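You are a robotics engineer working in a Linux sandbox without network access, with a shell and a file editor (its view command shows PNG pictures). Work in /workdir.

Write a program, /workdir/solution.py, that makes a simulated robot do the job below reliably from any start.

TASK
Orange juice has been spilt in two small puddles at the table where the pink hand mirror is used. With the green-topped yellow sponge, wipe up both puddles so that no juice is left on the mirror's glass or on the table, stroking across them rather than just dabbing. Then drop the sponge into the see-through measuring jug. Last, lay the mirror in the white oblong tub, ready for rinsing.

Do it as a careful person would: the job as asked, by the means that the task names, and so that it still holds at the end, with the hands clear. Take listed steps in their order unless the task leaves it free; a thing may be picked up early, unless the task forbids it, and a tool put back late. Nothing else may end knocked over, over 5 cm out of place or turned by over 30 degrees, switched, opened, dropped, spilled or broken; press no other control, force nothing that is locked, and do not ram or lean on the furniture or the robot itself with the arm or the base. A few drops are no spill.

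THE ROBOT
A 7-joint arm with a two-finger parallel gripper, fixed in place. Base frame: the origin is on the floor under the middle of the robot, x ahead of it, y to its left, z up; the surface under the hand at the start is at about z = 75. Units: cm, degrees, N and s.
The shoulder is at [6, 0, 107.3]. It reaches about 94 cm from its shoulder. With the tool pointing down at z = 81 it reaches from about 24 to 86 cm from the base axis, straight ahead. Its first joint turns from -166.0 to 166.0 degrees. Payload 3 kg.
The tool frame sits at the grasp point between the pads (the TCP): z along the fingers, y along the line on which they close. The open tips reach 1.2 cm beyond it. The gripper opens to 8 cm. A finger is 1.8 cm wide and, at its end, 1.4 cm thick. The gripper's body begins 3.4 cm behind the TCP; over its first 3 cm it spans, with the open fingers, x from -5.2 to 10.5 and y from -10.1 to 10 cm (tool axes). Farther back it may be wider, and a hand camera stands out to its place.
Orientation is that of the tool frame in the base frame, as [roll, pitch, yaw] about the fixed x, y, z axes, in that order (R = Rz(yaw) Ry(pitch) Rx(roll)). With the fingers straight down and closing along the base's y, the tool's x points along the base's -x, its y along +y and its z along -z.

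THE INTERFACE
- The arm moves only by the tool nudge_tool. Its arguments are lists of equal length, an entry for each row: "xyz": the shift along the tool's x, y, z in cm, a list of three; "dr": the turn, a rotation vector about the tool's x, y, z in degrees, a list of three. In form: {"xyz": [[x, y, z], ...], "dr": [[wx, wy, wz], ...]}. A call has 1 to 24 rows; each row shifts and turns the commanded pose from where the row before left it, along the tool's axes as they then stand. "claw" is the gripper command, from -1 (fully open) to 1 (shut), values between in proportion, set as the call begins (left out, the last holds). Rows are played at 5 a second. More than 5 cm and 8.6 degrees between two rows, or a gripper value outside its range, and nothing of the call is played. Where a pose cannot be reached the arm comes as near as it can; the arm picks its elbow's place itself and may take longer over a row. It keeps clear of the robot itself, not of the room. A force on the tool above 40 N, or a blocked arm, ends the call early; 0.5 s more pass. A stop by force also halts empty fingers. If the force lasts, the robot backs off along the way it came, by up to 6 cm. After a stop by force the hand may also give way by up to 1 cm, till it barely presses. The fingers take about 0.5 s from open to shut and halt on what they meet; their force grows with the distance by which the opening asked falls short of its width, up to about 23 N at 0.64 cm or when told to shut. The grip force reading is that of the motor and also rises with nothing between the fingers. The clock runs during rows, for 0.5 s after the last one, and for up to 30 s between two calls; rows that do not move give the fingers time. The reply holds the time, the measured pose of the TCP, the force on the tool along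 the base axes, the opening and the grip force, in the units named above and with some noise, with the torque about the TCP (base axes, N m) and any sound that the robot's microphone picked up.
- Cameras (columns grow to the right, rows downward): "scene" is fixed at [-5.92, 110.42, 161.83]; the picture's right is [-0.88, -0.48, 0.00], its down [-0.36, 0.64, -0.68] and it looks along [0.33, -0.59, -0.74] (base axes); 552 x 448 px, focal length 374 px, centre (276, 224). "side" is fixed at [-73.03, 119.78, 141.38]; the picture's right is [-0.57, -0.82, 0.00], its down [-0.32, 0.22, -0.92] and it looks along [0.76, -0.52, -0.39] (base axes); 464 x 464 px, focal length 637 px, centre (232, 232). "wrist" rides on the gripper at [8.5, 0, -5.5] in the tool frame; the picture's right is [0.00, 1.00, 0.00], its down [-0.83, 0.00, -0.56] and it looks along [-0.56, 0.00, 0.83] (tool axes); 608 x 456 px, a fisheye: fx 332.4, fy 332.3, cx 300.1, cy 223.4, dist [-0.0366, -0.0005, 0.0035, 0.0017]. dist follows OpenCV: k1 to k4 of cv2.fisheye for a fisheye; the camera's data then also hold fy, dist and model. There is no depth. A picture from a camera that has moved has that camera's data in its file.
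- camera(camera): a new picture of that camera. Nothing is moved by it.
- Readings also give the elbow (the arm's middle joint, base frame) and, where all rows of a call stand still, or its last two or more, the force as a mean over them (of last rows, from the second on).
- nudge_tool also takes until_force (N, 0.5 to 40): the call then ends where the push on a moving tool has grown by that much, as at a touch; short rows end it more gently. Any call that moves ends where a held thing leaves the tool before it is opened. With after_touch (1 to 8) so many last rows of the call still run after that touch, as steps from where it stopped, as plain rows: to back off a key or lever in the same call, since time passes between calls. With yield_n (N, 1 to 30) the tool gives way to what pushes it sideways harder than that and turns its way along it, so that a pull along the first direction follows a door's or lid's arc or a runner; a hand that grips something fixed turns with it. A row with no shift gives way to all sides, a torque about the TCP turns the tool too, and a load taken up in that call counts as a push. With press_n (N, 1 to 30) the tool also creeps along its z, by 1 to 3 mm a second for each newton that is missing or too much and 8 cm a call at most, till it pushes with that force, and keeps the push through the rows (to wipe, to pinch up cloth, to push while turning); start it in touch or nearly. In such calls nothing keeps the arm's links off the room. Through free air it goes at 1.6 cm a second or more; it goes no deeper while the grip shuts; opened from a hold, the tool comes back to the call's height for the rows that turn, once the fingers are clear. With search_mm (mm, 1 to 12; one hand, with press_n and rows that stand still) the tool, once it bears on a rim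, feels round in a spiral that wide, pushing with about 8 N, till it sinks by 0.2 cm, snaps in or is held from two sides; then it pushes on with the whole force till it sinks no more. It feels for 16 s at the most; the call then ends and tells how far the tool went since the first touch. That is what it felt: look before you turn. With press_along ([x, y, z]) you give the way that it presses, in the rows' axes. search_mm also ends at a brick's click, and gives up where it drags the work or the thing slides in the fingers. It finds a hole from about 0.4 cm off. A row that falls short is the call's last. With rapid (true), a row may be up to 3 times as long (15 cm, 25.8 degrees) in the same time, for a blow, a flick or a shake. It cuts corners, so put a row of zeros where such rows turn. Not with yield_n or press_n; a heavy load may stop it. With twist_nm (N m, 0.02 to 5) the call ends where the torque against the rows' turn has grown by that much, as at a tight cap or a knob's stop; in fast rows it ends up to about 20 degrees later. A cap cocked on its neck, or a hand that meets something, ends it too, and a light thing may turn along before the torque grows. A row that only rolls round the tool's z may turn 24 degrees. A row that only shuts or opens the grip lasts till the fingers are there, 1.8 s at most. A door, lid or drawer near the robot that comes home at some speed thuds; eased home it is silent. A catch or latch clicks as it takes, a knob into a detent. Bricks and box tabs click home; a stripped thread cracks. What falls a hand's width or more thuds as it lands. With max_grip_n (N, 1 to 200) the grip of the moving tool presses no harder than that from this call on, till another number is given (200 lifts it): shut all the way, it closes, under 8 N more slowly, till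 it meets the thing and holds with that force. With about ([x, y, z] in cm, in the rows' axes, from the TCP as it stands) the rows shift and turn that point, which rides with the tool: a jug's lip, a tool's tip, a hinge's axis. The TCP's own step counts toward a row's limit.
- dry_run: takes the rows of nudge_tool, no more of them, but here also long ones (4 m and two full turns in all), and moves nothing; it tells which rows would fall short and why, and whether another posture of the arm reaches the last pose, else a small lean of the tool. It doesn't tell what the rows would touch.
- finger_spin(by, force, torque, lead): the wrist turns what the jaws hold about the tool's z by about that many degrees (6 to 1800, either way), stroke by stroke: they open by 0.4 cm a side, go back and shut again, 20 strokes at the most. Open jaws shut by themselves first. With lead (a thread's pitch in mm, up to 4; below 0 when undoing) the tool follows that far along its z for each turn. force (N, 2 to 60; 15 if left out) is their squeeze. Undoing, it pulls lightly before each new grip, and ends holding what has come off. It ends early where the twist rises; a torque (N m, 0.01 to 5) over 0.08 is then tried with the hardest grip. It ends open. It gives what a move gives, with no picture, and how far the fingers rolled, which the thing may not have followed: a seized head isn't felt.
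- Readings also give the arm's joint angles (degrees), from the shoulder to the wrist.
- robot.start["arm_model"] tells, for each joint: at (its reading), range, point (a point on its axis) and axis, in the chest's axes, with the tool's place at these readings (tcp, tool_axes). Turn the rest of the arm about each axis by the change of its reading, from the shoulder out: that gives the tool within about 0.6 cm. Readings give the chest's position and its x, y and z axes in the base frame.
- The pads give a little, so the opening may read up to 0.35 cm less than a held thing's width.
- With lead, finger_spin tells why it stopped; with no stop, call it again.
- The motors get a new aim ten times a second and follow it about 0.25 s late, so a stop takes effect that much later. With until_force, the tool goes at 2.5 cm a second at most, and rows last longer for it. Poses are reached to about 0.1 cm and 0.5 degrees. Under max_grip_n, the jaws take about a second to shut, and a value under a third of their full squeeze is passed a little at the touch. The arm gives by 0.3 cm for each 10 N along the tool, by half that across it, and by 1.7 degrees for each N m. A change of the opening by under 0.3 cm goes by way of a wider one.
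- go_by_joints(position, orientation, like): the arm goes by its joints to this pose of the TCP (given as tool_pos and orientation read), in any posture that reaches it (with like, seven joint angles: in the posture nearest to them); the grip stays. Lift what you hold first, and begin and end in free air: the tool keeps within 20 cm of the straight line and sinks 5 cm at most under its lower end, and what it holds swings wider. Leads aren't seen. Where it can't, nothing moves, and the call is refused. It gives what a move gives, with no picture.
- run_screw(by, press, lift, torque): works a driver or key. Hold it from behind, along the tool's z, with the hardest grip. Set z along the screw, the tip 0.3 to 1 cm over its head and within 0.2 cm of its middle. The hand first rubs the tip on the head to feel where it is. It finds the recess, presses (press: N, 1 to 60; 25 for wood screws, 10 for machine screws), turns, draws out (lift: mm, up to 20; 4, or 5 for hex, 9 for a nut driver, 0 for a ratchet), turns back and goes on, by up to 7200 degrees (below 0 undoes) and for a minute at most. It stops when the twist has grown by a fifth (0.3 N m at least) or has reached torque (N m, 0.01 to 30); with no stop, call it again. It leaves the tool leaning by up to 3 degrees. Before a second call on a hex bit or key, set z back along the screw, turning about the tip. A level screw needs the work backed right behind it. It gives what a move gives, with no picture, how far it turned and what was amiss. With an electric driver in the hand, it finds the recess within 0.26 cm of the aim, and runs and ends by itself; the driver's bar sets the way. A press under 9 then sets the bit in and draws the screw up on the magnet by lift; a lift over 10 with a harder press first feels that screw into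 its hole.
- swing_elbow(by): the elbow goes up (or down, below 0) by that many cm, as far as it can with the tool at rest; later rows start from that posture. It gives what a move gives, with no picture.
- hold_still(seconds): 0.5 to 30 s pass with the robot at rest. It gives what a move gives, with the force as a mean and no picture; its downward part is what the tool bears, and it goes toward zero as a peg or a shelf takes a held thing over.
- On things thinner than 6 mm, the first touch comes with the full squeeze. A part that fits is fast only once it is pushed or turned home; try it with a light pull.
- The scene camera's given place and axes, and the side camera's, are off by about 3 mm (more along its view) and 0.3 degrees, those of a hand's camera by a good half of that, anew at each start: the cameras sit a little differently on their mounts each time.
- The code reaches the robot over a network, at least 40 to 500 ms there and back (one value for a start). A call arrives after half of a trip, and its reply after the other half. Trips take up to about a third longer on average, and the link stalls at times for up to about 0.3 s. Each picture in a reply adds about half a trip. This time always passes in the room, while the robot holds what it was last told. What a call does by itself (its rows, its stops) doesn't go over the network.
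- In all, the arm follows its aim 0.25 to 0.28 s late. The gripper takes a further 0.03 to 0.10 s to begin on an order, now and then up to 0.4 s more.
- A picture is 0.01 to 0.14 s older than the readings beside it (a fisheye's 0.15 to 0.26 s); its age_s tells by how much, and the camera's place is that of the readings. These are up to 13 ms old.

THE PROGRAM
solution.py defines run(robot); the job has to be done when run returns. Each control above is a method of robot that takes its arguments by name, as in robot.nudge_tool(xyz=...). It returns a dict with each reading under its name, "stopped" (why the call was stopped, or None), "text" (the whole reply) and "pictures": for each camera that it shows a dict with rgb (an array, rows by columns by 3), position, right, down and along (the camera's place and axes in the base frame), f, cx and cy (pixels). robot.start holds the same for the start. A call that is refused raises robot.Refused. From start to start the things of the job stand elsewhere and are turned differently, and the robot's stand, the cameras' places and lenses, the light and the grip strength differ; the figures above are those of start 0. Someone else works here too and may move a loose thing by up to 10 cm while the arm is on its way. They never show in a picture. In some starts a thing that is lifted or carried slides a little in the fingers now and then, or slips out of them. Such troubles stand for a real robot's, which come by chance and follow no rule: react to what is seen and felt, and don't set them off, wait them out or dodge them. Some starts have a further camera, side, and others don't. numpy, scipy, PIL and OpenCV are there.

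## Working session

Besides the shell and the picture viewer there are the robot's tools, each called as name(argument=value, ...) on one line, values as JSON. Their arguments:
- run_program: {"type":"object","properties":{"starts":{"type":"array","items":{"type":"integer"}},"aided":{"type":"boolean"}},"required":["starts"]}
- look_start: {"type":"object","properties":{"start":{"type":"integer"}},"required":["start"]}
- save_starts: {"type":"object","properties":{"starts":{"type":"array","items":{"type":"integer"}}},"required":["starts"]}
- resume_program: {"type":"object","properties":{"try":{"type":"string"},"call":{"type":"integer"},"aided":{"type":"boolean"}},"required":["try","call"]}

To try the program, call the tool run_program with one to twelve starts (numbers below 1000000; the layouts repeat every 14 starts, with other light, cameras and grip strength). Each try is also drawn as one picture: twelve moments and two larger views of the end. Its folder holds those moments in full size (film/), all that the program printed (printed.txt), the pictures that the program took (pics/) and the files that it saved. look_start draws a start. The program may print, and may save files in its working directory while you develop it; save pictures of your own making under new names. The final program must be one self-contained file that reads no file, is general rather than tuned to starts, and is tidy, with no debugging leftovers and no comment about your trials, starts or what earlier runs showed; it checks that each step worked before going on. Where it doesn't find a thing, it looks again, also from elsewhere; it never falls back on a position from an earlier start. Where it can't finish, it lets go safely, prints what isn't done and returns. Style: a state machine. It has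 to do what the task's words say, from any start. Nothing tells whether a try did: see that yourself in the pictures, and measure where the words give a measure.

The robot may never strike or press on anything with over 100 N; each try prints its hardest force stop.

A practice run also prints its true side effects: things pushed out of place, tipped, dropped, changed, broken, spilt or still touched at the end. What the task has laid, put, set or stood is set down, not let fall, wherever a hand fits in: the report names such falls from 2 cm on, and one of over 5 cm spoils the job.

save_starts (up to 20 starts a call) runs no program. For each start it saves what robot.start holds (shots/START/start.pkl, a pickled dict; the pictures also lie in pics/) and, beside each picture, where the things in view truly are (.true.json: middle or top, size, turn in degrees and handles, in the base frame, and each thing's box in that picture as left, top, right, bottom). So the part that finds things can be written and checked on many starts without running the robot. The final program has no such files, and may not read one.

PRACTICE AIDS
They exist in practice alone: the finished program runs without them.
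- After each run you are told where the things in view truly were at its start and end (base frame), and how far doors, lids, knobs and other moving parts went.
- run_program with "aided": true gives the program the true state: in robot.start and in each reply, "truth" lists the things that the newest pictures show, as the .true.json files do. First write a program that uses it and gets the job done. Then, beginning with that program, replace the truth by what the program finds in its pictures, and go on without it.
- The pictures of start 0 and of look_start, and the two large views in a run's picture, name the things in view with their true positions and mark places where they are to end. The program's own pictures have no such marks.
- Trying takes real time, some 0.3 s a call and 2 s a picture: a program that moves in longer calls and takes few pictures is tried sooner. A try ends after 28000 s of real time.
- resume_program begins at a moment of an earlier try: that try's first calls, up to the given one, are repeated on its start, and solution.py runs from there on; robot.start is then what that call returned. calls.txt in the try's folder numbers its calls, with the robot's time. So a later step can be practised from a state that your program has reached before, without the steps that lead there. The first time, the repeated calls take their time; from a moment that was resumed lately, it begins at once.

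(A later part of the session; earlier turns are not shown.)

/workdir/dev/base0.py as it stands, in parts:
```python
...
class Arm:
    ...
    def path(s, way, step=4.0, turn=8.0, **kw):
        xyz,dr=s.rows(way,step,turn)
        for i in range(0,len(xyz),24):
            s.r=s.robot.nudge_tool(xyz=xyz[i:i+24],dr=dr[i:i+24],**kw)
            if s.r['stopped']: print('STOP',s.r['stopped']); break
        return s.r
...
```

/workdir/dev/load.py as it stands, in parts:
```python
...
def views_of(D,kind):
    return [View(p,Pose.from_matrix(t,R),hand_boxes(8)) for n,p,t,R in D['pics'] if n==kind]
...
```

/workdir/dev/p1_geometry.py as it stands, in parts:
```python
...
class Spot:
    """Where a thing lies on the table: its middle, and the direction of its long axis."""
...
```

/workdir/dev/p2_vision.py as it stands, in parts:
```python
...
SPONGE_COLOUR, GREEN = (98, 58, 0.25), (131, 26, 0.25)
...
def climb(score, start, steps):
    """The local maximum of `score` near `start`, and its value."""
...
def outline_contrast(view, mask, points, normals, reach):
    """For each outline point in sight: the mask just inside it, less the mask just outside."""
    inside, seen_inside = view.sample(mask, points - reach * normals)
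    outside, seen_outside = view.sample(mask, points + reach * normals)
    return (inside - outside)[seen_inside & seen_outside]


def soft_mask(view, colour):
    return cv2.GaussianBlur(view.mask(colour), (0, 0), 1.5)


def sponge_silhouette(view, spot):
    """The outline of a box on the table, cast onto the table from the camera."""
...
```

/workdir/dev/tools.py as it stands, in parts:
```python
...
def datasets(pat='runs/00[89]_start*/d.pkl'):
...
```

View /workdir/tmp/a.png

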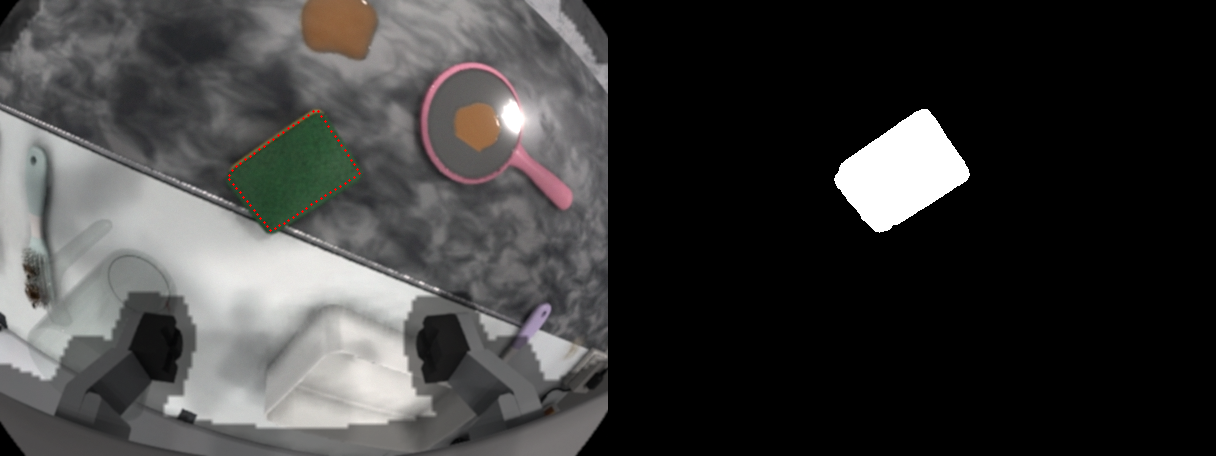

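```bash
cd /workdir && ls -la . dev tmp runs | head -120 && cat dev/p1_geometry.py
```

```text
.:
total 36
drwxr-xr-x  8 agent agent 4096 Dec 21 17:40 .
drwxr-xr-x 22 root  root  4096 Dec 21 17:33 ..
drwxr-xr-x  2 agent agent 4096 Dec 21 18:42 dev
drwxr-xr-x  2 agent agent 4096 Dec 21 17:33 pics
drwxr-xr-x 22 agent agent 4096 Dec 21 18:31 runs
drwxr-xr-x 16 agent agent 4096 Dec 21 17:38 shots
-rw-r--r--  1 agent agent 3594 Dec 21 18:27 solution.py
drwxr-xr-x  3 agent agent 4096 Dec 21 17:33 start0
drwxr-xr-x  2 agent agent 4096 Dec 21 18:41 tmp

dev:
total 72
drwxr-xr-x 2 agent agent  4096 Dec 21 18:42 .
drwxr-xr-x 8 agent agent  4096 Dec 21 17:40 ..
-rw-r--r-- 1 agent agent  1719 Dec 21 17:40 base0.py
-rw-r--r-- 1 agent agent   493 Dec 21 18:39 load.py
-rw-r--r-- 1 agent agent  6295 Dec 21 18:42 p1_geometry.py
-rw-r--r-- 1 agent agent 14287 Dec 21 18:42 p2_vision.py
-rw-r--r-- 1 agent agent  3155 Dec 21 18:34 tools.py
-rw-r--r-- 1 agent agent   935 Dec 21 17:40 x1.py
-rw-r--r-- 1 agent agent  1593 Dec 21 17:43 x2.py
-rw-r--r-- 1 agent agent  1539 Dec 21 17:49 x3.py
-rw-r--r-- 1 agent agent  1445 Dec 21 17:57 x4.py
-rw-r--r-- 1 agent agent  1339 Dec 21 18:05 x5.py
-rw-r--r-- 1 agent agent  2025 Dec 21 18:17 x6.py
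-rw-r--r-- 1 agent agent  1875 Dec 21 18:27 x7.py

runs:
total 88
drwxr-xr-x 22 agent agent 4096 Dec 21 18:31 .
drwxr-xr-x  8 agent agent 4096 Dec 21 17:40 ..
drwxr-xr-x  4 agent agent 4096 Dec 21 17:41 002_start0
drwxr-xr-x  4 agent agent 4096 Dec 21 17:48 003_start0
drwxr-xr-x  4 agent agent 4096 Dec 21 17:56 004_start0
drwxr-xr-x  4 agent agent 4096 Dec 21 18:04 005_start0
drwxr-xr-x  4 agent agent 4096 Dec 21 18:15 006_start0
drwxr-xr-x  4 agent agent 4096 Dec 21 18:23 007_start0
drwxr-xr-x  4 agent agent 4096 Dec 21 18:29 008_start0
drwxr-xr-x  4 agent agent 4096 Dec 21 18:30 008_start1
drwxr-xr-x  4 agent agent 4096 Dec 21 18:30 008_start2
drwxr-xr-x  4 agent agent 4096 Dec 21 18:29 008_start3
drwxr-xr-x  4 agent agent 4096 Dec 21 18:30 008_start4
drwxr-xr-x  4 agent agent 4096 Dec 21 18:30 008_start5
drwxr-xr-x  4 agent agent 4096 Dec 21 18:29 008_start6
drwxr-xr-x  4 agent agent 4096 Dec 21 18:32 009_start10
drwxr-xr-x  4 agent agent 4096 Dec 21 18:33 009_start11
drwxr-xr-x  4 agent agent 4096 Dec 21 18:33 009_start12
drwxr-xr-x  4 agent agent 4096 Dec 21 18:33 009_start13
drwxr-xr-x  4 agent agent 4096 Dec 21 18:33 009_start7
drwxr-xr-x  4 agent agent 4096 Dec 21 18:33 009_start8
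drwxr-xr-x  4 agent agent 4096 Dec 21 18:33 009_start9

tmp:
total 14356
drwxr-xr-x 2 agent agent    4096 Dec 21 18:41 .
drwxr-xr-x 8 agent agent    4096 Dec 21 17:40 ..
-rw-r--r-- 1 agent agent  392321 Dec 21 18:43 a.png
-rw-r--r-- 1 agent agent    1459 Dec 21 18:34 clear.py
-rw-r--r-- 1 agent agent    1002 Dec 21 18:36 col.py
-rw-r--r-- 1 agent agent 3154932 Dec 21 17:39 m0.png
-rw-r--r-- 1 agent agent 2990721 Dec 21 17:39 m1.png
-rw-r--r-- 1 agent agent 3001106 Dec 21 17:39 m2.png
-rw-r--r-- 1 agent agent 3074305 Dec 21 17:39 m3.png
-rw-r--r-- 1 agent agent 2047850 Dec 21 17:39 m4.png
-rw-r--r-- 1 agent agent     543 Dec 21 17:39 mont.py
-rw-r--r-- 1 agent agent    1034 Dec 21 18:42 t1.py
-rw-r--r-- 1 agent agent     451 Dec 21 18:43 t2.py
"""Wipe up two juice puddles, drop the sponge into the jug and lay the mirror in the tub.

Units are cm, degrees and N, in the robot's base frame. The file has four parts: shapes and
geometry, finding things in pictures, moving the arm, and the job's state machine.
"""
from dataclasses import dataclass, replace

import cv2
import numpy as np
from scipy.ndimage import map_coordinates
from scipy.optimize import minimize
from scipy.spatial.transform import Rotation

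# ----------------------------------------------------------------------------- shapes and geometry

TABLE = 75.0
SHOULDER = np.array([6.0, 0.0, 107.3])
HAND_CAMERA = np.array([8.5, 0.0, -5.5])        # in the tool frame
FINGER_TIP = 1.2                                # how far the tips reach beyond the TCP

SPONGE = (9.0, 6.0, 3.2)
MIRROR_LENGTH, MIRROR_THICK = 23.5, 1.2
HEAD_RADIUS, HEAD_AT = 5.75, 6.0                # the head's middle lies HEAD_AT from the mirror's
HANDLE_PROFILE = ((-11.4, -10.3, -8.0, -5.0, -2.5, -0.5), (0.8, 1.35, 1.3, 1.1, 0.92, 1.1))
JUG_RING_RADIUS, JUG_RING_Z = 3.95, TABLE + 0.5  # the dark ring round the jug's floor
JUG_RADIUS, JUG_HANDLE_REACH, JUG_RIM = 6.0, 10.0, TABLE + 14.5
TUB_HALF, TUB_CORNER = np.array([13.35, 7.35]), 2.0
TUB_FLOOR, TUB_RIM = TABLE + 0.3, TABLE + 7.5


def unit(angle):
    return np.array([np.cos(np.radians(angle)), np.sin(np.radians(angle))])


def wrap(angle, period=360.0):
    return (angle + period / 2) % period - period / 2


def bearing(vector):
    return np.degrees(np.arctan2(vector[1], vector[0]))


def azimuth(point):
    """Direction of a point as seen from the arm's first joint."""
    return bearing(np.asarray(point[:2]) - SHOULDER[:2])


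def radius(point):
    return np.linalg.norm(np.asarray(point[:2]) - SHOULDER[:2])


def at_height(xy, z):
    xy = np.asarray(xy, float)[..., :2]
    return np.concatenate([xy, np.full(xy.shape[:-1] + (1,), float(z))], -1)


@dataclass
class Spot:
    """Where a thing lies on the table: its middle, and the direction of its long axis."""
    xy: np.ndarray
    yaw: float = 0.0
    size: tuple = ()

    @property
    def axes(self):
        return np.array([unit(self.yaw), unit(self.yaw + 90)])

    def to_base(self, local):
        return self.xy + np.asarray(local, float) @ self.axes

    def to_local(self, points):
        return (np.asarray(points)[..., :2] - self.xy) @ self.axes.T


@dataclass
class Pose:
    """A pose of the TCP. The hand camera trails `heading`; `lean` swings the fingers from
    straight down toward the heading, and `roll` swings them to its left."""
    xyz: np.ndarray
    heading: float
    lean: float = 0.0
    roll: float = 0.0

    @property
    def matrix(self):
        angles = [self.heading, 180 - self.lean, -self.roll]
        return Rotation.from_euler("ZYX", angles, degrees=True).as_matrix()

    def to_base(self, local):
        return self.xyz + np.asarray(local, float) @ self.matrix.T

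    def to_local(self, points):
        return (np.asarray(points, float) - self.xyz) @ self.matrix

    def at(self, xy=None, z=None):
        xy = self.xyz if xy is None else xy
        return replace(self, xyz=at_height(xy, self.xyz[2] if z is None else z))

    @staticmethod
    def from_matrix(xyz, matrix):
        level = matrix @ np.diag([-1.0, 1.0, -1.0])
        heading, pitch, roll = Rotation.from_matrix(level).as_euler("ZYX", degrees=True)
        return Pose(np.array(xyz, float), heading, -pitch, roll)


def hand_boxes(opening):
    """The hand as boxes (lower corner, upper corner) in the tool frame."""
    boxes = [((-2.3, -10.1, -6.0), (2.3, 10.1, -3.4)),      # body, lower and upper part
             ((-3.1, -10.1, -15.0), (3.1, 10.1, -6.0)),
             ((-5.3, -2.5, -8.2), (-3.0, 2.5, -4.4))]       # box opposite the camera
    for side in (-1, 1):
        tip = sorted(side * (opening / 2 + d) for d in (0.0, 1.4))
        root = sorted(side * (opening / 2 + d) for d in (0.6, 2.7))
        boxes += [((-0.9, tip[0], -1.0), (0.9, tip[1], FINGER_TIP)),
                  ((-1.1, root[0], -3.4), (1.1, root[1], -1.0))]
    return boxes


CAMERA_BOX = ((7.3, -1.5, -8.5), (11.0, 1.5, -4.7))
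HELD_SPONGE_BOX = ((-4.6, -3.0, -1.0), (4.6, 3.0, 2.3))


def box_points(boxes, spacing=1.5):
    grids = [np.meshgrid(*(np.linspace(a, b, int(np.ceil((b - a) / spacing)) + 1)
                           for a, b in zip(*box))) for box in boxes]
    return np.vstack([np.stack(grid, -1).reshape(-1, 3) for grid in grids])


def rounded_box_distance(local, half, corner):
    """Signed distance of plane points from a rectangle with rounded corners."""
    out = np.abs(local) - (np.asarray(half) - corner)
    return np.linalg.norm(np.maximum(out, 0), axis=-1) + np.minimum(out.max(-1), 0) - corner


def prism_distance(sideways, above):
    """Signed distance from an upright prism, given the distances from its outline and top."""
    outside = np.hypot(np.maximum(sideways, 0), np.maximum(above, 0))
    return outside + np.minimum(np.maximum(sideways, above), 0)


def circle(count):
    return unit(np.arange(count) * 360.0 / count).T


def tub_outline():
    """Points along the tub's rim in its own frame, and their outward normals."""
    points, normals = [], []
    for axis in (0, 1):
        reach = TUB_HALF[1 - axis] - TUB_CORNER
        for side in (-1, 1):
            normal = np.eye(2)[axis] * side
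            for along in np.linspace(-reach, reach, int(5 * reach)):
                points.append(normal * TUB_HALF + np.eye(2)[1 - axis] * along)
                normals.append(normal)
    for normal in unit(np.add.outer([0, 90, 180, 270], [15, 30, 45, 60, 75]).ravel()).T:
        points.append(np.sign(normal) * (TUB_HALF - TUB_CORNER) + TUB_CORNER * normal)
        normals.append(normal)
    return np.array(points), np.array(normals)


def mirror_outline():
    """Points along the mirror's outline in its own frame, and their outward normals."""
    normals = [n for n in circle(72) if n[0] > -0.93]
    points = [np.array([HEAD_AT, 0]) + HEAD_RADIUS * n for n in normals]
    for along in np.arange(-10.3, -0.5, 0.4):
        for side in (-1, 1):
            points.append([along, side * np.interp(along, *HANDLE_PROFILE)])
            normals.append([0, side])
    return np.array(points), np.array(normals, float)
```

```bash
cd /workdir && cat dev/p2_vision.py && cat dev/load.py && cat tmp/t1.py
```

```text
# ----------------------------------------------------------------------------- finding things

# Hue, its tolerance and the least saturation. The sponge's hues run from yellow to green.
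SPONGE_COLOUR, GREEN = (98, 58, 0.25), (131, 26, 0.25)
PINK, JUICE = (345, 13, 0.19), (27, 7, 0.33)


class View:
    """One picture, white-balanced, with its camera's geometry. `in_front` are boxes in the
    frame of the tool at `tool` that hide the scene from the hand camera."""

    def __init__(self, picture, tool=None, in_front=()):
        self.position = np.array(picture["position"], float)
        self.axes = np.array([picture[name] for name in ("right", "down", "along")], float)
        self.focal = np.array([picture["f"], picture.get("fy", picture["f"])])
        self.centre = np.array([picture["cx"], picture["cy"]])
        self.fisheye = picture["dist"] if picture.get("model") == "fisheye" else None
        rgb = picture["rgb"].astype(np.float32)
        grey = rgb.mean(2)
        lit = (grey > 20) & (rgb.max(2) < 245)
        self.rgb = rgb / np.median(rgb[lit] / grey[lit][:, None], axis=0)
        self.log_grey = np.log(grey + 8)
        self.white_level = np.percentile(self.log_grey[lit], 90)
        self.hsv = cv2.cvtColor(cv2.GaussianBlur(self.rgb, (0, 0), 0.6) / 255, cv2.COLOR_RGB2HSV)
        self.usable = np.ones(grey.shape, np.float32)
        if tool is not None:
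            self.usable = self._unhidden(tool, in_front)

    def _distortion(self, theta):
        return 1 + sum(k * theta ** (2 * n + 2) for n, k in enumerate(self.fisheye))

    def _unhidden(self, tool, boxes, shrink=4):
        """Which pixels of the fisheye picture look past the hand and the lens's dark corners."""
        rows, columns = self.log_grey.shape
        pixels = np.dstack(np.meshgrid(np.arange(0, columns, shrink), np.arange(0, rows, shrink)))
        flat = (pixels + (shrink - 1) / 2 - self.centre) / self.focal
        bent = np.linalg.norm(flat, axis=2, keepdims=True) + 1e-9
        theta = bent / self._distortion(bent / self._distortion(bent))
        rays = np.dstack([flat / bent * np.sin(theta), np.cos(theta)]) @ self.axes @ tool.matrix
        hidden = bent[..., 0] > 1.05
        for box in boxes:
            ends = (np.array(box) - tool.to_local(self.position))[:, None, None] / (rays + 1e-9)
            hidden |= np.maximum(ends.min(0).max(-1), 0) < ends.max(0).min(-1)
        hidden = cv2.dilate(hidden.astype(np.float32), np.ones((5, 5)))
        return 1 - cv2.resize(hidden, (columns, rows))

    def project(self, points):
        local = (np.asarray(points, float) - self.position) @ self.axes.T
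        if self.fisheye is None:
            scale = 1 / np.maximum(local[..., 2:], 1e-3)
        else:
            off_axis = np.linalg.norm(local[..., :2], axis=-1, keepdims=True) + 1e-9
            theta = np.arctan2(off_axis, local[..., 2:])
            scale = theta * self._distortion(theta) / off_axis
        return self.centre + self.focal * scale * local[..., :2]

    def sample(self, image, points):
        """The image's values at base-frame points, and whether each point is in sight."""
        pixels = self.project(points)
        if pixels.ndim == 3:
            pixels = pixels.astype(np.float32)
            return (cv2.remap(image, pixels, None, cv2.INTER_LINEAR, None, cv2.BORDER_REPLICATE),
                    cv2.remap(self.usable, pixels, None, cv2.INTER_LINEAR) > 0.99)
        where = pixels.T[::-1]
        return (map_coordinates(image, where, order=1, mode="nearest"),
                map_coordinates(self.usable, where, order=1) > 0.99)

    def mask(self, colour):
        hue, saturation, value = cv2.split(self.hsv)
        middle, tolerance, least = colour
        found = (np.abs(wrap(hue - middle)) < tolerance) & (saturation > least) & (value > 0.06)
        return found.astype(np.float32)


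class Patch:
    """A square of the table as a raster, whose columns run along x and whose rows along y."""

    def __init__(self, centre, half, cell):
        steps = np.arange(-half, half + cell / 2, cell)
        self.cell = cell
        self.xy = np.dstack(np.meshgrid(steps, steps)) + np.asarray(centre[:2], float)

    def plan(self, view, image, z):
        return view.sample(image, at_height(self.xy, z))

    def share(self, views, colour, z):
        """For each cell, the share of those views that see it which show the colour."""
        plans = [self.plan(view, view.mask(colour), z) for view in views]
        return (sum(mask * seen for mask, seen in plans)
                / np.maximum(sum(seen * 1.0 for _, seen in plans), 1))

    def blobs(self, mask, least_area, join=0.0):
        """The cells' places for each connected part of the mask, the largest part first."""
        size = 2 * int(join / self.cell / 2) + 1
        grown = cv2.dilate(mask.astype(np.uint8), np.ones((size, size)))
        count, labels = cv2.connectedComponents(grown)
        areas = np.bincount(labels[mask], minlength=count) * self.cell ** 2
        return [self.xy[mask & (labels == n)] for n in np.argsort(-areas) if areas[n] >= least_area]

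    def peak(self, score):
        return self.xy[np.unravel_index(np.argmax(score), score.shape)].copy()


def climb(score, start, steps):
    """The local maximum of `score` near `start`, and its value."""
    start = np.array(start, float)
    simplex = np.vstack([start, start + np.diag(steps)])
    best = minimize(lambda x: -score(x), start, method="Nelder-Mead",
                    options={"initial_simplex": simplex, "xatol": 0.02, "fatol": 1.0})
    return best.x, -best.fun


def outline_contrast(view, mask, points, normals, reach):
    """For each outline point in sight: the mask just inside it, less the mask just outside."""
    inside, seen_inside = view.sample(mask, points - reach * normals)
    outside, seen_outside = view.sample(mask, points + reach * normals)
    return (inside - outside)[seen_inside & seen_outside]


def soft_mask(view, colour):
    return cv2.GaussianBlur(view.mask(colour), (0, 0), 1.5)


def sponge_silhouette(view, spot):
    """The outline of a box on the table, cast onto the table from the camera."""
    corners = spot.to_base(np.array([[1, 1], [1, -1], [-1, -1], [-1, 1]])
                           * (np.array(spot.size[:2]) / 2 - 0.05))
    eye = view.position
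    stretch = [(eye[2] - TABLE) / (eye[2] - TABLE - z) for z in (0.15, spot.size[2] - 0.15)]
    cast = np.vstack([eye[:2] + (corners - eye[:2]) * s for s in stretch])
    hull = cv2.convexHull(cast.astype(np.float32))[:, 0].astype(float)
    edges = np.roll(hull, -1, axis=0) - hull
    ends = np.cumsum(np.linalg.norm(edges, axis=1))
    along = (np.arange(64) + 0.5) / 64 * ends[-1]
    edge = np.searchsorted(ends, along)
    tangents = edges[edge] / np.linalg.norm(edges[edge], axis=1, keepdims=True)
    points = hull[edge] + edges[edge] - tangents * (ends[edge] - along)[:, None]
    return at_height(points, TABLE), at_height(tangents[:, ::-1] * [1, -1], 0)


def find_sponge(views, centre, half):
    """The sponge, lying on any of its faces, as a Spot whose size ends with its height."""
    patch = Patch(centre, half, 0.3)
    masks = [soft_mask(view, SPONGE_COLOUR) for view in views]

    def fit(pose, size, reach):
        spot = Spot(pose[:2], pose[2], size)
        contrast = np.concatenate([
            outline_contrast(view, mask, *sponge_silhouette(view, spot), reach)
            for view, mask in zip(views, masks)])
        return contrast.sum() / max(len(contrast), 48)

    length, width, thick = SPONGE
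    best, best_fit = None, 0.55
    for blob in patch.blobs(patch.share(views, SPONGE_COLOUR, TABLE + 2) > 0.5, 12)[:3]:
        if len(blob) * patch.cell ** 2 > 160:
            continue
        for size in (SPONGE, (length, thick, width), (width, thick, length)):
            starts = [np.append(blob.mean(0), yaw) for yaw in range(0, 180, 15)]
            pose = max(starts, key=lambda p: fit(p, size, 1.0))
            for reach in (1.0, 0.3):
                pose, quality = climb(lambda p: fit(p, size, reach), pose, (reach, reach, 6))
            if quality > best_fit:
                best, best_fit = Spot(pose[:2], pose[2], size), quality
    return best


def find_mirror(views, centre, half, z=TABLE + 0.8):
    """The mirror lying flat, as a Spot whose yaw points from the handle to the head."""
    patch = Patch(centre, half, 0.25)
    pink = patch.share(views, PINK, z).astype(np.float32)
    offsets = np.linalg.norm(Patch((0, 0), 7.5, patch.cell).xy, axis=2)
    frame, beyond = np.abs(offsets - HEAD_RADIUS + 0.3) < 0.3, np.abs(offsets - 6.9) < 0.4
    heads = cv2.filter2D(pink, -1, frame / frame.sum() - beyond / beyond.sum())
    head = patch.peak(heads)
    masks = [soft_mask(view, PINK) for view in views]
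    points, normals = mirror_outline()

    def fit(pose, reach):
        spot = Spot(pose[:2] - HEAD_AT * unit(pose[2]), pose[2])
        outline = at_height(spot.to_base(points), z), at_height(normals @ spot.axes, 0)
        contrast = np.concatenate([outline_contrast(view, mask, *outline, reach)
                                   for view, mask in zip(views, masks)])
        return contrast.sum() / max(len(contrast), 0.7 * len(points))

    pose = max((np.append(head, yaw) for yaw in range(0, 360, 4)), key=lambda p: fit(p, 0.6))
    pose, quality = climb(lambda p: fit(p, 0.3), pose, (0.3, 0.3, 2))
    return Spot(pose[:2] - HEAD_AT * unit(pose[2]), pose[2]) if quality > 0.3 else None


def head_of(mirror):
    return mirror.to_base([HEAD_AT, 0])


def find_puddle(views, centre, half, mirror):
    """The puddle on the table, as a Spot whose size is its radius."""
    patch = Patch(centre, half, 0.25)
    juice = patch.share(views, JUICE, TABLE) > 0.5
    juice &= np.linalg.norm(patch.xy - head_of(mirror), axis=2) > HEAD_RADIUS
    for blob in patch.blobs(juice, 6):
        middle, extent = cv2.minEnclosingCircle(blob.astype(np.float32))
        if extent < 6 and len(blob) * patch.cell ** 2 > 0.4 * np.pi * extent ** 2:
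            return Spot(np.array(middle), size=(extent,))
    return None


def find_jug(views, centre, half):
    """The see-through jug, by the thin dark ring round its floor, in the view that shows it best."""
    best, best_score = None, 0.02
    for view in views:
        patch = Patch(centre, half + JUG_RING_RADIUS + 1, 0.15)
        plan, seen = patch.plan(view, view.log_grey, JUG_RING_Z)
        plan = cv2.GaussianBlur(plan, (0, 0), 0.6)

        def shifted(image, by):
            move = np.float32([[1, 0, -by[0] / patch.cell], [0, 1, -by[1] / patch.cell]])
            return cv2.warpAffine(image, move, image.shape[::-1], borderMode=cv2.BORDER_REPLICATE)

        darker = [seen * np.clip(np.minimum(shifted(plan, across), shifted(plan, -across)) - plan,
                                 -0.03, 0.07) for across in circle(24)[:12] * 0.4]
        score = sum(shifted(darker[n // 2 % 12], JUG_RING_RADIUS * normal)
                    for n, normal in enumerate(circle(48))) / 48
        find_jug.scores.append((score, patch))
        if score.max() > best_score:
            best, best_score = Spot(patch.peak(score)), score.max()
    return best


def rim_strength(before, on, after):
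    """How much a step or a thin line stands out, capped so that bold edges don't prevail."""
    return np.minimum(np.abs(after - before) + np.abs(2 * on - after - before), 0.08)


def scan_for_tub(views, centre, half):
    """The pose at which a white rectangle of the tub's size has the clearest four sides."""
    patch = Patch(centre, half + 16, 0.35)
    size = patch.xy.shape[:2]
    plans = []
    for view in views:
        plan, seen = patch.plan(view, view.log_grey, TUB_RIM)
        plan = cv2.GaussianBlur(plan, (0, 0), 0.6)
        slope = [cv2.Sobel(plan, cv2.CV_32F, dx, 1 - dx, ksize=1) for dx in (1, 0)]
        plans.append((slope, seen.astype(np.float32), plan > view.white_level - 0.5))
    count = np.maximum(sum(seen for _, seen, _ in plans), 1)
    white = sum(seen * bright for _, seen, bright in plans) / count
    edges = {yaw: sum(seen * np.minimum(np.abs(gx * np.float32(unit(yaw)[0])
                                               + gy * np.float32(unit(yaw)[1])), 0.06)
                      for (gx, gy), seen, _ in plans) / count for yaw in range(0, 180, 3)}
    long, short = np.round(TUB_HALF / patch.cell).astype(int)
    best = []
    for yaw in edges:
        turn = cv2.getRotationMatrix2D(((size[1] - 1) / 2, (size[0] - 1) / 2), yaw, 1)
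        across = cv2.warpAffine(edges[(yaw + 90) % 180] - edges[yaw], turn, size)
        sides = cv2.blur(across, (2 * long - 10, 2))
        ends = cv2.blur(-across, (2, 2 * short - 10))
        four = [np.roll(sides, short, 0), np.roll(sides, -short, 0),
                np.roll(ends, long, 1), np.roll(ends, -long, 1)]
        inside = cv2.blur(cv2.warpAffine(white, turn, size), (2 * long, 2 * short))
        score = np.prod(np.maximum(four, 0.001), axis=0) ** 0.25 * (inside > 0.75)
        local = patch.peak(score) - centre[:2]
        best.append((score.max(), np.append(Spot(np.array(centre[:2]), yaw).to_base(local), yaw)))
    return [pose for _, pose in sorted(best, key=lambda entry: -entry[0])[:6]]


def find_tub(views, centre, half):
    """The white tub, by the outline of its rim."""
    points, normals = tub_outline()
    images = [cv2.GaussianBlur(view.log_grey, (0, 0), 0.6) for view in views]

    def fit(pose):
        spot = Spot(pose[:2], pose[2])
        rim, across = at_height(spot.to_base(points), TUB_RIM), at_height(normals @ spot.axes, 0)
        total, count = np.zeros(len(points)), np.zeros(len(points))
        for view, image in zip(views, images):
            values, seen = view.sample(image, np.vstack([rim + d * across for d in (-0.3, 0, 0.3)]))
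            seen = seen.reshape(3, -1).all(0)
            total += seen * rim_strength(*values.reshape(3, -1))
            count += seen
        return (total / np.maximum(count, 1)).sum() / max((count > 0).sum(), 0.7 * len(points))

    pose, quality = max((climb(fit, start, (0.3, 0.3, 1.5))
                         for start in scan_for_tub(views, centre, half)), key=lambda r: r[1])
    find_tub.quality = quality
    return Spot(pose[:2], pose[2]) if quality > 0.035 else None
import sys; sys.path.insert(0,'/workdir/dev')
exec(open('/workdir/dev/p1_geometry.py').read()+open('/workdir/dev/p2_vision.py').read())
from tools import grid,label,datasets,pickle,glob,loadpic,ortho,chroma
import time
def views_of(D,kind):
    return [View(p,Pose.from_matrix(t,R),hand_boxes(8)) for n,p,t,R in D['pics'] if n==kind]
def err(s,t,per=360):
    if s is None: return '   --none--   '
    return '%4.2f %5.1f'%(np.linalg.norm(s.xy-t[:2]), wrap(s.yaw-t[2],per) if len(t)>2 else 0)
exec(open('dev/load.py').read())
def jug(V,c,h,D):
    find_jug.scores=[]; j=find_jug(V,c,h)
    good=max(sc[np.linalg.norm(pa.xy-D['jug'],axis=2)<1].max() for sc,pa in find_jug.scores); bad=max(sc[np.linalg.norm(pa.xy-D['jug'],axis=2)>2].max() for sc,pa in find_jug.scores)
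    return err(j,D['jug'])[:5]+' %.3f/%.3f'%(good,bad)
for D in datasets():
    V=views_of(D,'survey'); c=np.array([45,35.]); t=time.time()
    s=find_sponge(V,c,70)
    s2=find_sponge(views_of(D,'sponge'),D['sponge'],14); m2=find_mirror(views_of(D,'mirror'),D['mirror'],20)
    b=[find_tub([v],D['tub'][:2]+3,12) for v in views_of(D,'tub')]
    F=[View(D['start']['scene'])]
    print(D['n'],'sp',err(s,D['sponge'],180),err(s2,D['sponge'],180),s2.size[2],'mi',err(m2,D['mirror']),'jug',jug(V,c,62,D),[jug([v],D['jug'],12,D) for v in views_of(D,'jug')][:2],'tub',*[err(x,D['tub'],180) for x in b],'| scene',err(find_sponge(F,c,70),D['sponge'],180),err(find_mirror(F,c,70),D['mirror']),err(find_tub(F,c,62),D['tub'],180),'%.3f'%find_tub.quality,jug(F,c,62,D))
```

```bash
cd /workdir && cat dev/tools.py && cat dev/base0.py && cat dev/x7.py
```

```text
import numpy as np, cv2, pickle, json, glob, os
def grid(ims, cols, path=None, gain=1.0):
    h=max(i.shape[0] for i in ims); w=max(i.shape[1] for i in ims)
    rows=(len(ims)+cols-1)//cols
    G=np.zeros((rows*h,cols*w,3),np.uint8)
    for k,i in enumerate(ims):
        if i.ndim==2: i=np.dstack([i]*3)
        G[k//cols*h:k//cols*h+i.shape[0],k%cols*w:k%cols*w+i.shape[1]]=np.clip(i*gain,0,255)
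    if path: cv2.imwrite(path,G[...,::-1])
    return G
def label(im,t):
    im=np.ascontiguousarray(np.clip(im,0,255).astype(np.uint8))
    if im.ndim==2: im=np.dstack([im]*3).copy()
    cv2.putText(im,str(t),(4,16),0,0.55,(255,255,0),1); return im
def loadpic(path):
    d=json.load(open(path.replace('.png','.json')))
    d={k:(np.array(v) if isinstance(v,list) else v) for k,v in d.items()}
    d['rgb']=cv2.imread(path)[...,::-1].copy(); return d
def project(pic, P):
    d=np.asarray(P,float)-pic['position']
    x,y,z=d@pic['right'],d@pic['down'],d@pic['along']
    if pic.get('model')=='fisheye':
        r=np.hypot(x,y)+1e-9; th=np.arctan2(r,z); k=pic['dist']; t2=th*th
        s=th*(1+t2*(k[0]+t2*(k[1]+t2*(k[2]+t2*k[3]))))/r
        return np.stack([pic['cx']+pic['f']*s*x,pic['cy']+pic['fy']*s*y],-1)
    z=np.maximum(z,1e-3)
    return np.stack([pic['cx']+pic['f']*x/z,pic['cy']+pic['f']*y/z],-1)
def ortho(pic,c,yaw,half,res,z,interp=cv2.INTER_CUBIC):
    a=np.radians(yaw); u=np.array([np.cos(a),np.sin(a)]); v=np.array([np.sin(a),-np.cos(a)])
    U,V=np.meshgrid(np.arange(-half[0],half[0]+1e-6,res),np.arange(-half[1],half[1]+1e-6,res))
    P=np.dstack([c[0]+U*u[0]+V*v[0],c[1]+U*u[1]+V*v[1],np.full_like(U,z)])
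    uv=project(pic,P).astype(np.float32)
    return cv2.remap(pic['rgb'],uv[...,0],uv[...,1],interp)
def ticks(im,half,res):
    im=np.ascontiguousarray(np.clip(im,0,255).astype(np.uint8))
    for a in range(-int(half[0]),int(half[0])+1):
        for b in range(-int(half[1]),int(half[1])+1):
            x=int(round((a+half[0])/res)); y=int(round((b+half[1])/res))
            cv2.circle(im,(x,y),2 if (a%5==0 and b%5==0) else 0,(255,0,0) if (a%5==0 or b%5==0) else (0,0,255),-1)
    return im
def chroma(o,s=3):
    o=o.astype(float); ch=(o[...,0]-o[...,2])/(o.mean(2)+1); ch=cv2.GaussianBlur(ch,(0,0),s); return ch-np.median(ch)
def datasets(pat='runs/00[89]_start*/d.pkl'):
    for f in sorted(glob.glob(pat),key=lambda f:int(f.split('start')[1].split('/')[0])):
        D=pickle.load(open(f,'rb')); D['n']=int(f.split('start')[1].split('/')[0])
        T={o['name']:o for o in D['truth']}
        j=T['measuring jug']; y=np.radians(j['yaw']); D['jug']=np.array(j['centre'][:2])-1.35*np.array([np.cos(y),np.sin(y)]); D['jugyaw']=j['yaw']
        t=[o for o in D['truth'] if o['name']=='soaking tub' and 'top' in o][0]; D['tub']=np.array([*t['top'][:2],t['yaw']])
        m=T['hand mirror']; D['mirror']=np.array([*m['centre'][:2],m['yaw']])
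        s=T['sponge']; k=np.array(s['corners'])[:,:2]; e=max([k[1]-k[0],k[2]-k[1]],key=np.linalg.norm); D['sponge']=np.array([*s['centre'][:2],np.degrees(np.arctan2(e[1],e[0]))])
        D['by']={}
        for n,p,_,_ in D['pics']: D['by'].setdefault(n,[]).append(p)
        yield D
import numpy as np, cv2, pickle, time
from scipy.spatial.transform import Rotation as Rot

def rot_of(r): return Rot.from_euler('xyz', r['orientation'], degrees=True).as_matrix()
def down(yaw, lean=0.0):
    """fingers down; yaw = heading of the tool's -x; lean>0 swings the fingers toward that heading"""
    return (Rot.from_euler('z', yaw, degrees=True)*Rot.from_euler('y', 180-lean, degrees=True)).as_matrix()
class Arm:
    def __init__(s, robot):
        s.robot=robot; s.r=robot.start
    @property
    def p(s): return np.array(s.r['tool_pos'],float)
    @property
    def R(s): return rot_of(s.r)
    def rows(s, way, step=4.0, turn=8.0):
        p,R=s.p,s.R; xyz=[];dr=[]
        for q,Q in way:
            q=np.array(q,float); Q=R if Q is None else Q
            w=Rot.from_matrix(R.T@Q).as_rotvec(degrees=True)
            n=max(1,int(np.ceil(max(np.linalg.norm(q-p)/step,np.linalg.norm(w)/turn))))
            d=(q-p)/n
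            for i in range(n):
                xyz.append((R.T@d).tolist()); dr.append((w/n).tolist())
                R=R@Rot.from_rotvec(w/n,degrees=True).as_matrix()
            p=q
        return xyz,dr
    def path(s, way, step=4.0, turn=8.0, **kw):
        xyz,dr=s.rows(way,step,turn)
        for i in range(0,len(xyz),24):
            s.r=s.robot.nudge_tool(xyz=xyz[i:i+24],dr=dr[i:i+24],**kw)
            if s.r['stopped']: print('STOP',s.r['stopped']); break
        return s.r
    def go(s,p,R=None,**kw): return s.path([(p,R)],**kw)
    def still(s,n=3,**kw):
        s.r=s.robot.nudge_tool(xyz=[[0,0,0]]*n,dr=[[0,0,0]]*n,**kw); return s.r
def thing(r,name):
    t=r['truth']; t=t['things'] if isinstance(t,dict) else t
    for o in t:
        if o['name']==name: return o
def run(robot):
    a=Arm(robot); T=robot.start
    D={'start':T['pictures'],'truth':T['truth'],'pics':[]}
    def shot(n):
        a.r=robot.hold_still(seconds=0.5)
        r=robot.camera(camera='wrist'); D['pics'].append((n,r['pictures']['wrist'],a.p,a.R)); D['truth2']=r['truth']
    az=lambda c: np.degrees(np.arctan2(c[1],c[0]-6))
    def polar(r,t,z): return np.array([6+r*np.cos(np.radians(t)),r*np.sin(np.radians(t)),z])
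    m=thing(T,'hand mirror')['centre']; j=thing(T,'measuring jug'); s=thing(T,'sponge')['centre']; tb=thing(T,'soaking tub')['top']
    jy=np.radians(j['yaw']); jc=np.array(j['centre'][:2])-1.35*np.array([np.cos(jy),np.sin(jy)])
    a0=az(m)
    ts=[a0-t for t in (0,20,40,60,80)]
    if abs(az(a.p)-ts[0])>abs(az(a.p)-ts[-1]): ts=ts[::-1]
    for t in ts:
        r=a.go(polar(48,t,112),down(t,-15)); shot('survey')
        if 'reach' in r['text']: print(r['text'])
    def cam_at(n,cam,yaw,lean):
        R=down(yaw,lean); p=np.array(cam)-R@np.array([8.5,0,-5.5])
        r=a.go(p,R); shot(n)
        if 'reach' in r['text']: print(n,[l for l in r['text'].split('\n') if 'reach' in l])
    t=az(jc); u=np.array([np.cos(np.radians(t)),np.sin(np.radians(t))]); v=np.array([-u[1],u[0]])
    for du,dv in ((-3,0),(-9,9),(-9,-9)):
        cam_at('jug',[*(jc+u*du+v*dv),109],t,-15)
    for c,n in ((s,'sponge'),(m,'mirror')):
        t=az(c); u=np.array([np.cos(np.radians(t)),np.sin(np.radians(t))])
        cam_at(n,[*(np.array(c[:2])-u*7),103],t,-10)
    t=az(tb); r=np.hypot(tb[0]-6,tb[1])
    for dt in (-8,8):
        cam_at('tub',polar(min(r-12,62),t+dt,112),t+dt/2,-5)
    xyz,dr=a.rows([(polar(95,t,90),down(t,0))],50,90); d=robot.dry_run(xyz=xyz,dr=dr); d.pop('truth',None); print(d)
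    xyz,dr=a.rows([(polar(50,t,100),down(t,0))],50,90); d=robot.dry_run(xyz=xyz,dr=dr); d.pop('truth',None); print(d)
    pickle.dump(D,open('d.pkl','wb'))
```

```bash
cd /workdir && cat tmp/t2.py; python3 - <<'E'
import sys; sys.path.insert(0,'dev')
from tools import *
import json
D=next(datasets())
for o in D['truth']: print({k:v for k,v in o.items() if k!='box'})
E
```

```text
exec(open('dev/load.py').read())
D=next(datasets())
v=views_of(D,'sponge')[0]; sp=Spot(D['sponge'][:2],D['sponge'][2],SPONGE)
P,N=sponge_silhouette(v,sp); print(P[:3],N[:3],P.mean(0))
print(outline_contrast(v,soft_mask(v,SPONGE_COLOUR),P,N,0.3).round(1))
im=np.clip(v.rgb*1.5*(0.5+0.5*v.usable[...,None]),0,255).astype(np.uint8)
for x,y in v.project(P): cv2.circle(im,(int(x),int(y)),1,(255,0,0),-1)
grid([im,v.mask(SPONGE_COLOUR)*255],2,'tmp/a.png')
{'name': 'sponge', 'centre': [26.4, 56.1, 76.6], 'corners': [[30.0, 60.2, 75.3], [21.4, 57.9, 75.3], [22.9, 52.1, 76.7], [31.5, 54.4, 77.9]], 'top_z': 78.2}
{'name': 'measuring jug', 'centre': [47.3, 61.1, 82.2], 'size': [17.3, 12.0, 14.5], 'yaw': -111.0, 'tilt': 0, 'foot_top_z': [75.0, 89.5], 'handles': [[44.5, 53.6, 83.0]]}
{'name': 'hand mirror', 'centre': [5.0, 61.5, 75.6], 'size': [23.5, 11.5, 1.2], 'yaw': -45.0, 'tilt': 0, 'foot_top_z': [75.0, 76.2], 'handles': [[0.0, 66.5, 75.6]]}
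{'name': 'soaking tub', 'top': [25.3, 85.4, 75.3], 'size': [25.0, 13.0], 'yaw': 129.0}
```

```bash
cd /workdir && cat > tmp/t3.py <<'E'
exec(open('dev/load.py').read())
for D in datasets():
    V=views_of(D,'sponge')+views_of(D,'survey')
    masks=[soft_mask(v,SPONGE_COLOUR) for v in V]
    def fit(p,reach):
        spot=Spot(p[:2],p[2],tuple(p[3:6]))
        c=np.concatenate([outline_contrast(v,m,*sponge_silhouette(v,spot),reach) for v,m in zip(V,masks)])
        return c.sum()/max(len(c),48)
    p=np.append(D['sponge'],[9.5,6.5,3.3])
    for reach in (0.5,0.2):
        p,q=climb(lambda p:fit(p,reach),p,(.3,.3,3,.3,.3,.3))
    print(D['n'],(p-np.append(D['sponge'],[0,0,0])).round(2),round(q,2))
E
python3 tmp/t3.py
```

```text
0 [ 0.08 -0.03 -0.57  9.48  6.57  3.35] 0.5
1 [-0.19 -0.06 -0.23  9.56  6.63  3.36] 0.55
2 [-0.26 -0.3  -0.72  9.42  6.48  3.25] 0.52
3 [-0.03  0.07  0.35  9.53  6.37  2.96] 0.5
4 [ 0.01 -0.15 -0.1   9.66  6.67  3.09] 0.53
5 [-0.02 -0.11 -0.08  9.35  6.51  3.33] 0.52
6 [-0.27 -0.19  0.03  9.36  6.36  3.69] 0.54
7 [0.16 0.14 0.04 9.58 6.86 2.36] 0.46
8 [ 0.05 -0.05  0.31  9.52  6.59  2.83] 0.5
9 [-0.25 -0.52  0.84  9.25  6.4   3.55] 0.47
10 [-0.48 -0.14  1.12  9.37  6.46  3.5 ] 0.52
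11 [ 0.05 -0.38  0.12  9.19  6.31  3.49] 0.47
12 [ 0.13 -0.4  -0.1   9.22  6.44  3.33] 0.49
13 [-0.04  0.03 -0.37  9.5   6.54  3.27] 0.53
```

```bash
cd /workdir && sed -i 's/^SPONGE = (9.0, 6.0, 3.2)/SPONGE = (9.5, 6.5, 3.3)/' dev/p1_geometry.py && sed -i 's/best, best_fit = None, 0.55/best, best_fit = None, 0.4/' dev/p2_vision.py && time python3 tmp/t1.py
```

```text
0 sp 0.11  -0.6 0.07  -0.7 3.3 mi 0.03   0.1 jug 0.20  0.043/0.014 ['0.00  0.067/0.002', '0.00  0.066/0.004'] tub 11.35  -2.7 0.36   0.9 | scene 0.63   0.6 0.64  -0.9 3.23   1.0 0.073 0.79  0.034/0.010
1 sp 0.19  -0.1 0.16  -0.3 3.3 mi 0.14   0.2 jug 0.17  0.051/0.020 ['0.00  0.063/0.008', '0.15  0.041/0.009'] tub 4.64   0.5 0.28   1.0 | scene 0.60   1.5 0.67   0.4 0.48  -0.5 0.080 0.32  0.056/0.018
2 sp 0.44  -1.0 0.34  -0.7 3.3 mi 0.30   0.3 jug 0.33  0.065/0.016 ['0.30  0.064/0.008', '0.34  0.044/0.005'] tub 0.68   0.4 0.45  -1.4 | scene 1.06  -2.3 0.86  -0.4 0.93   1.0 0.080 1.70  -0.004/0.013
3 sp 0.06   0.6 0.06   0.4 3.3 mi 0.08   0.4 jug 0.15  0.040/0.017 ['0.21  0.051/0.005', '0.34  0.023/0.006'] tub 0.44   1.6 0.53   1.0 | scene 0.26   1.0 0.21   0.4 4.72   0.9 0.080 0.38  0.049/0.013
4 sp 0.21  -0.1 0.13  -0.2 3.3 mi 0.07   0.2 jug 0.43  0.026/0.018 ['0.15  0.051/0.007', '0.21  0.028/0.009'] tub 0.13  -1.0 0.22  -1.2 | scene 1.13  -0.0 1.38   0.3 1.17   0.2 0.075 1.02  0.031/0.010
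5 sp 0.13   0.1 0.16   0.1 3.3 mi 0.17   0.5 jug    -- 0.020/0.014 ['0.15  0.026/0.004', '   -- 0.008/0.006'] tub 5.20  -3.4 4.91  -1.4 | scene 0.14  -1.5 0.50   1.5 0.82  -2.8 0.078    -- -0.009/0.010
6 sp 0.26  -0.1 0.20  -0.1 3.3 mi 0.12  -0.2 jug 0.20  0.048/0.018 ['0.30  0.052/0.012', '0.34  0.024/0.010'] tub 3.14  -0.2 4.65  -2.5 | scene 0.50  -1.2 0.47   0.3 0.38   0.4 0.080 0.51  0.029/0.009
7 sp 0.24  -0.1 0.05  -0.1 3.3 mi 0.16   0.2 jug 0.18  0.046/0.016 ['0.15  0.049/0.013', '0.15  0.024/0.004'] tub 3.41  -0.1 0.14  -0.5 | scene 0.68   0.6 0.63   0.2 8.40   0.1 0.077 0.44  0.051/0.011
8 sp 0.15   0.1 0.14   0.5 3.3 mi 0.17   0.5 jug 0.30  0.052/0.016 ['0.21  0.038/0.010', '   -- 0.005/0.007'] tub 3.15   0.8 2.22   1.7 | scene 0.36  -0.5 0.46   1.1 0.63  -0.1 0.078    -- -0.006/0.013
9 sp 0.59   1.0 0.43   0.5 3.3 mi 0.38   0.3 jug 0.63  0.039/0.014 ['0.54  0.058/0.009', '0.54  0.042/0.007'] tub 0.36   0.9 5.48  -0.1 | scene 1.38   1.4 1.46   0.1 10.94   1.8 0.076 1.26  0.007/0.015
10 sp 0.48   1.5 0.41   1.1 3.3 mi 0.32   0.4 jug 0.25  0.063/0.016 ['0.34  0.035/0.007', '0.42  0.023/0.002'] tub 0.50   0.8 0.53   1.0 | scene 1.29   0.8 1.39   2.0 1.45   0.7 0.079 1.02  0.041/0.009
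11 sp 0.26   1.0 0.36  -0.2 3.3 mi 0.42   0.2 jug 0.20  0.047/0.019 ['0.34  0.042/0.010', '0.21  0.026/0.004'] tub 0.45  -1.3 0.32  -0.6 | scene 0.45   0.8 0.14   0.6 0.34   1.2 0.080 0.12  0.044/0.015
12 sp 0.50  -0.2 0.32  -0.3 3.3 mi 0.40  -0.1 jug 0.28  0.042/0.013 ['0.30  0.046/0.016', '   -- 0.020/0.005'] tub 0.66   0.6 10.68   1.0 | scene 1.51   2.2 1.26  -1.0 1.55   0.3 0.078    -- -0.006/0.008
13 sp 0.03  -0.5 0.07  -0.4 3.3 mi 0.19  -0.9 jug 0.29  0.051/0.016 ['0.15  0.054/0.007', '   -- 0.019/0.005'] tub 1.55   0.8 0.10  -0.7 | scene 0.53  -0.6 0.75  -0.8 2.51  -5.7 0.068 0.27  0.038/0.018
real	2m23.861s
user	2m33.792s
sys	0m17.810s
```

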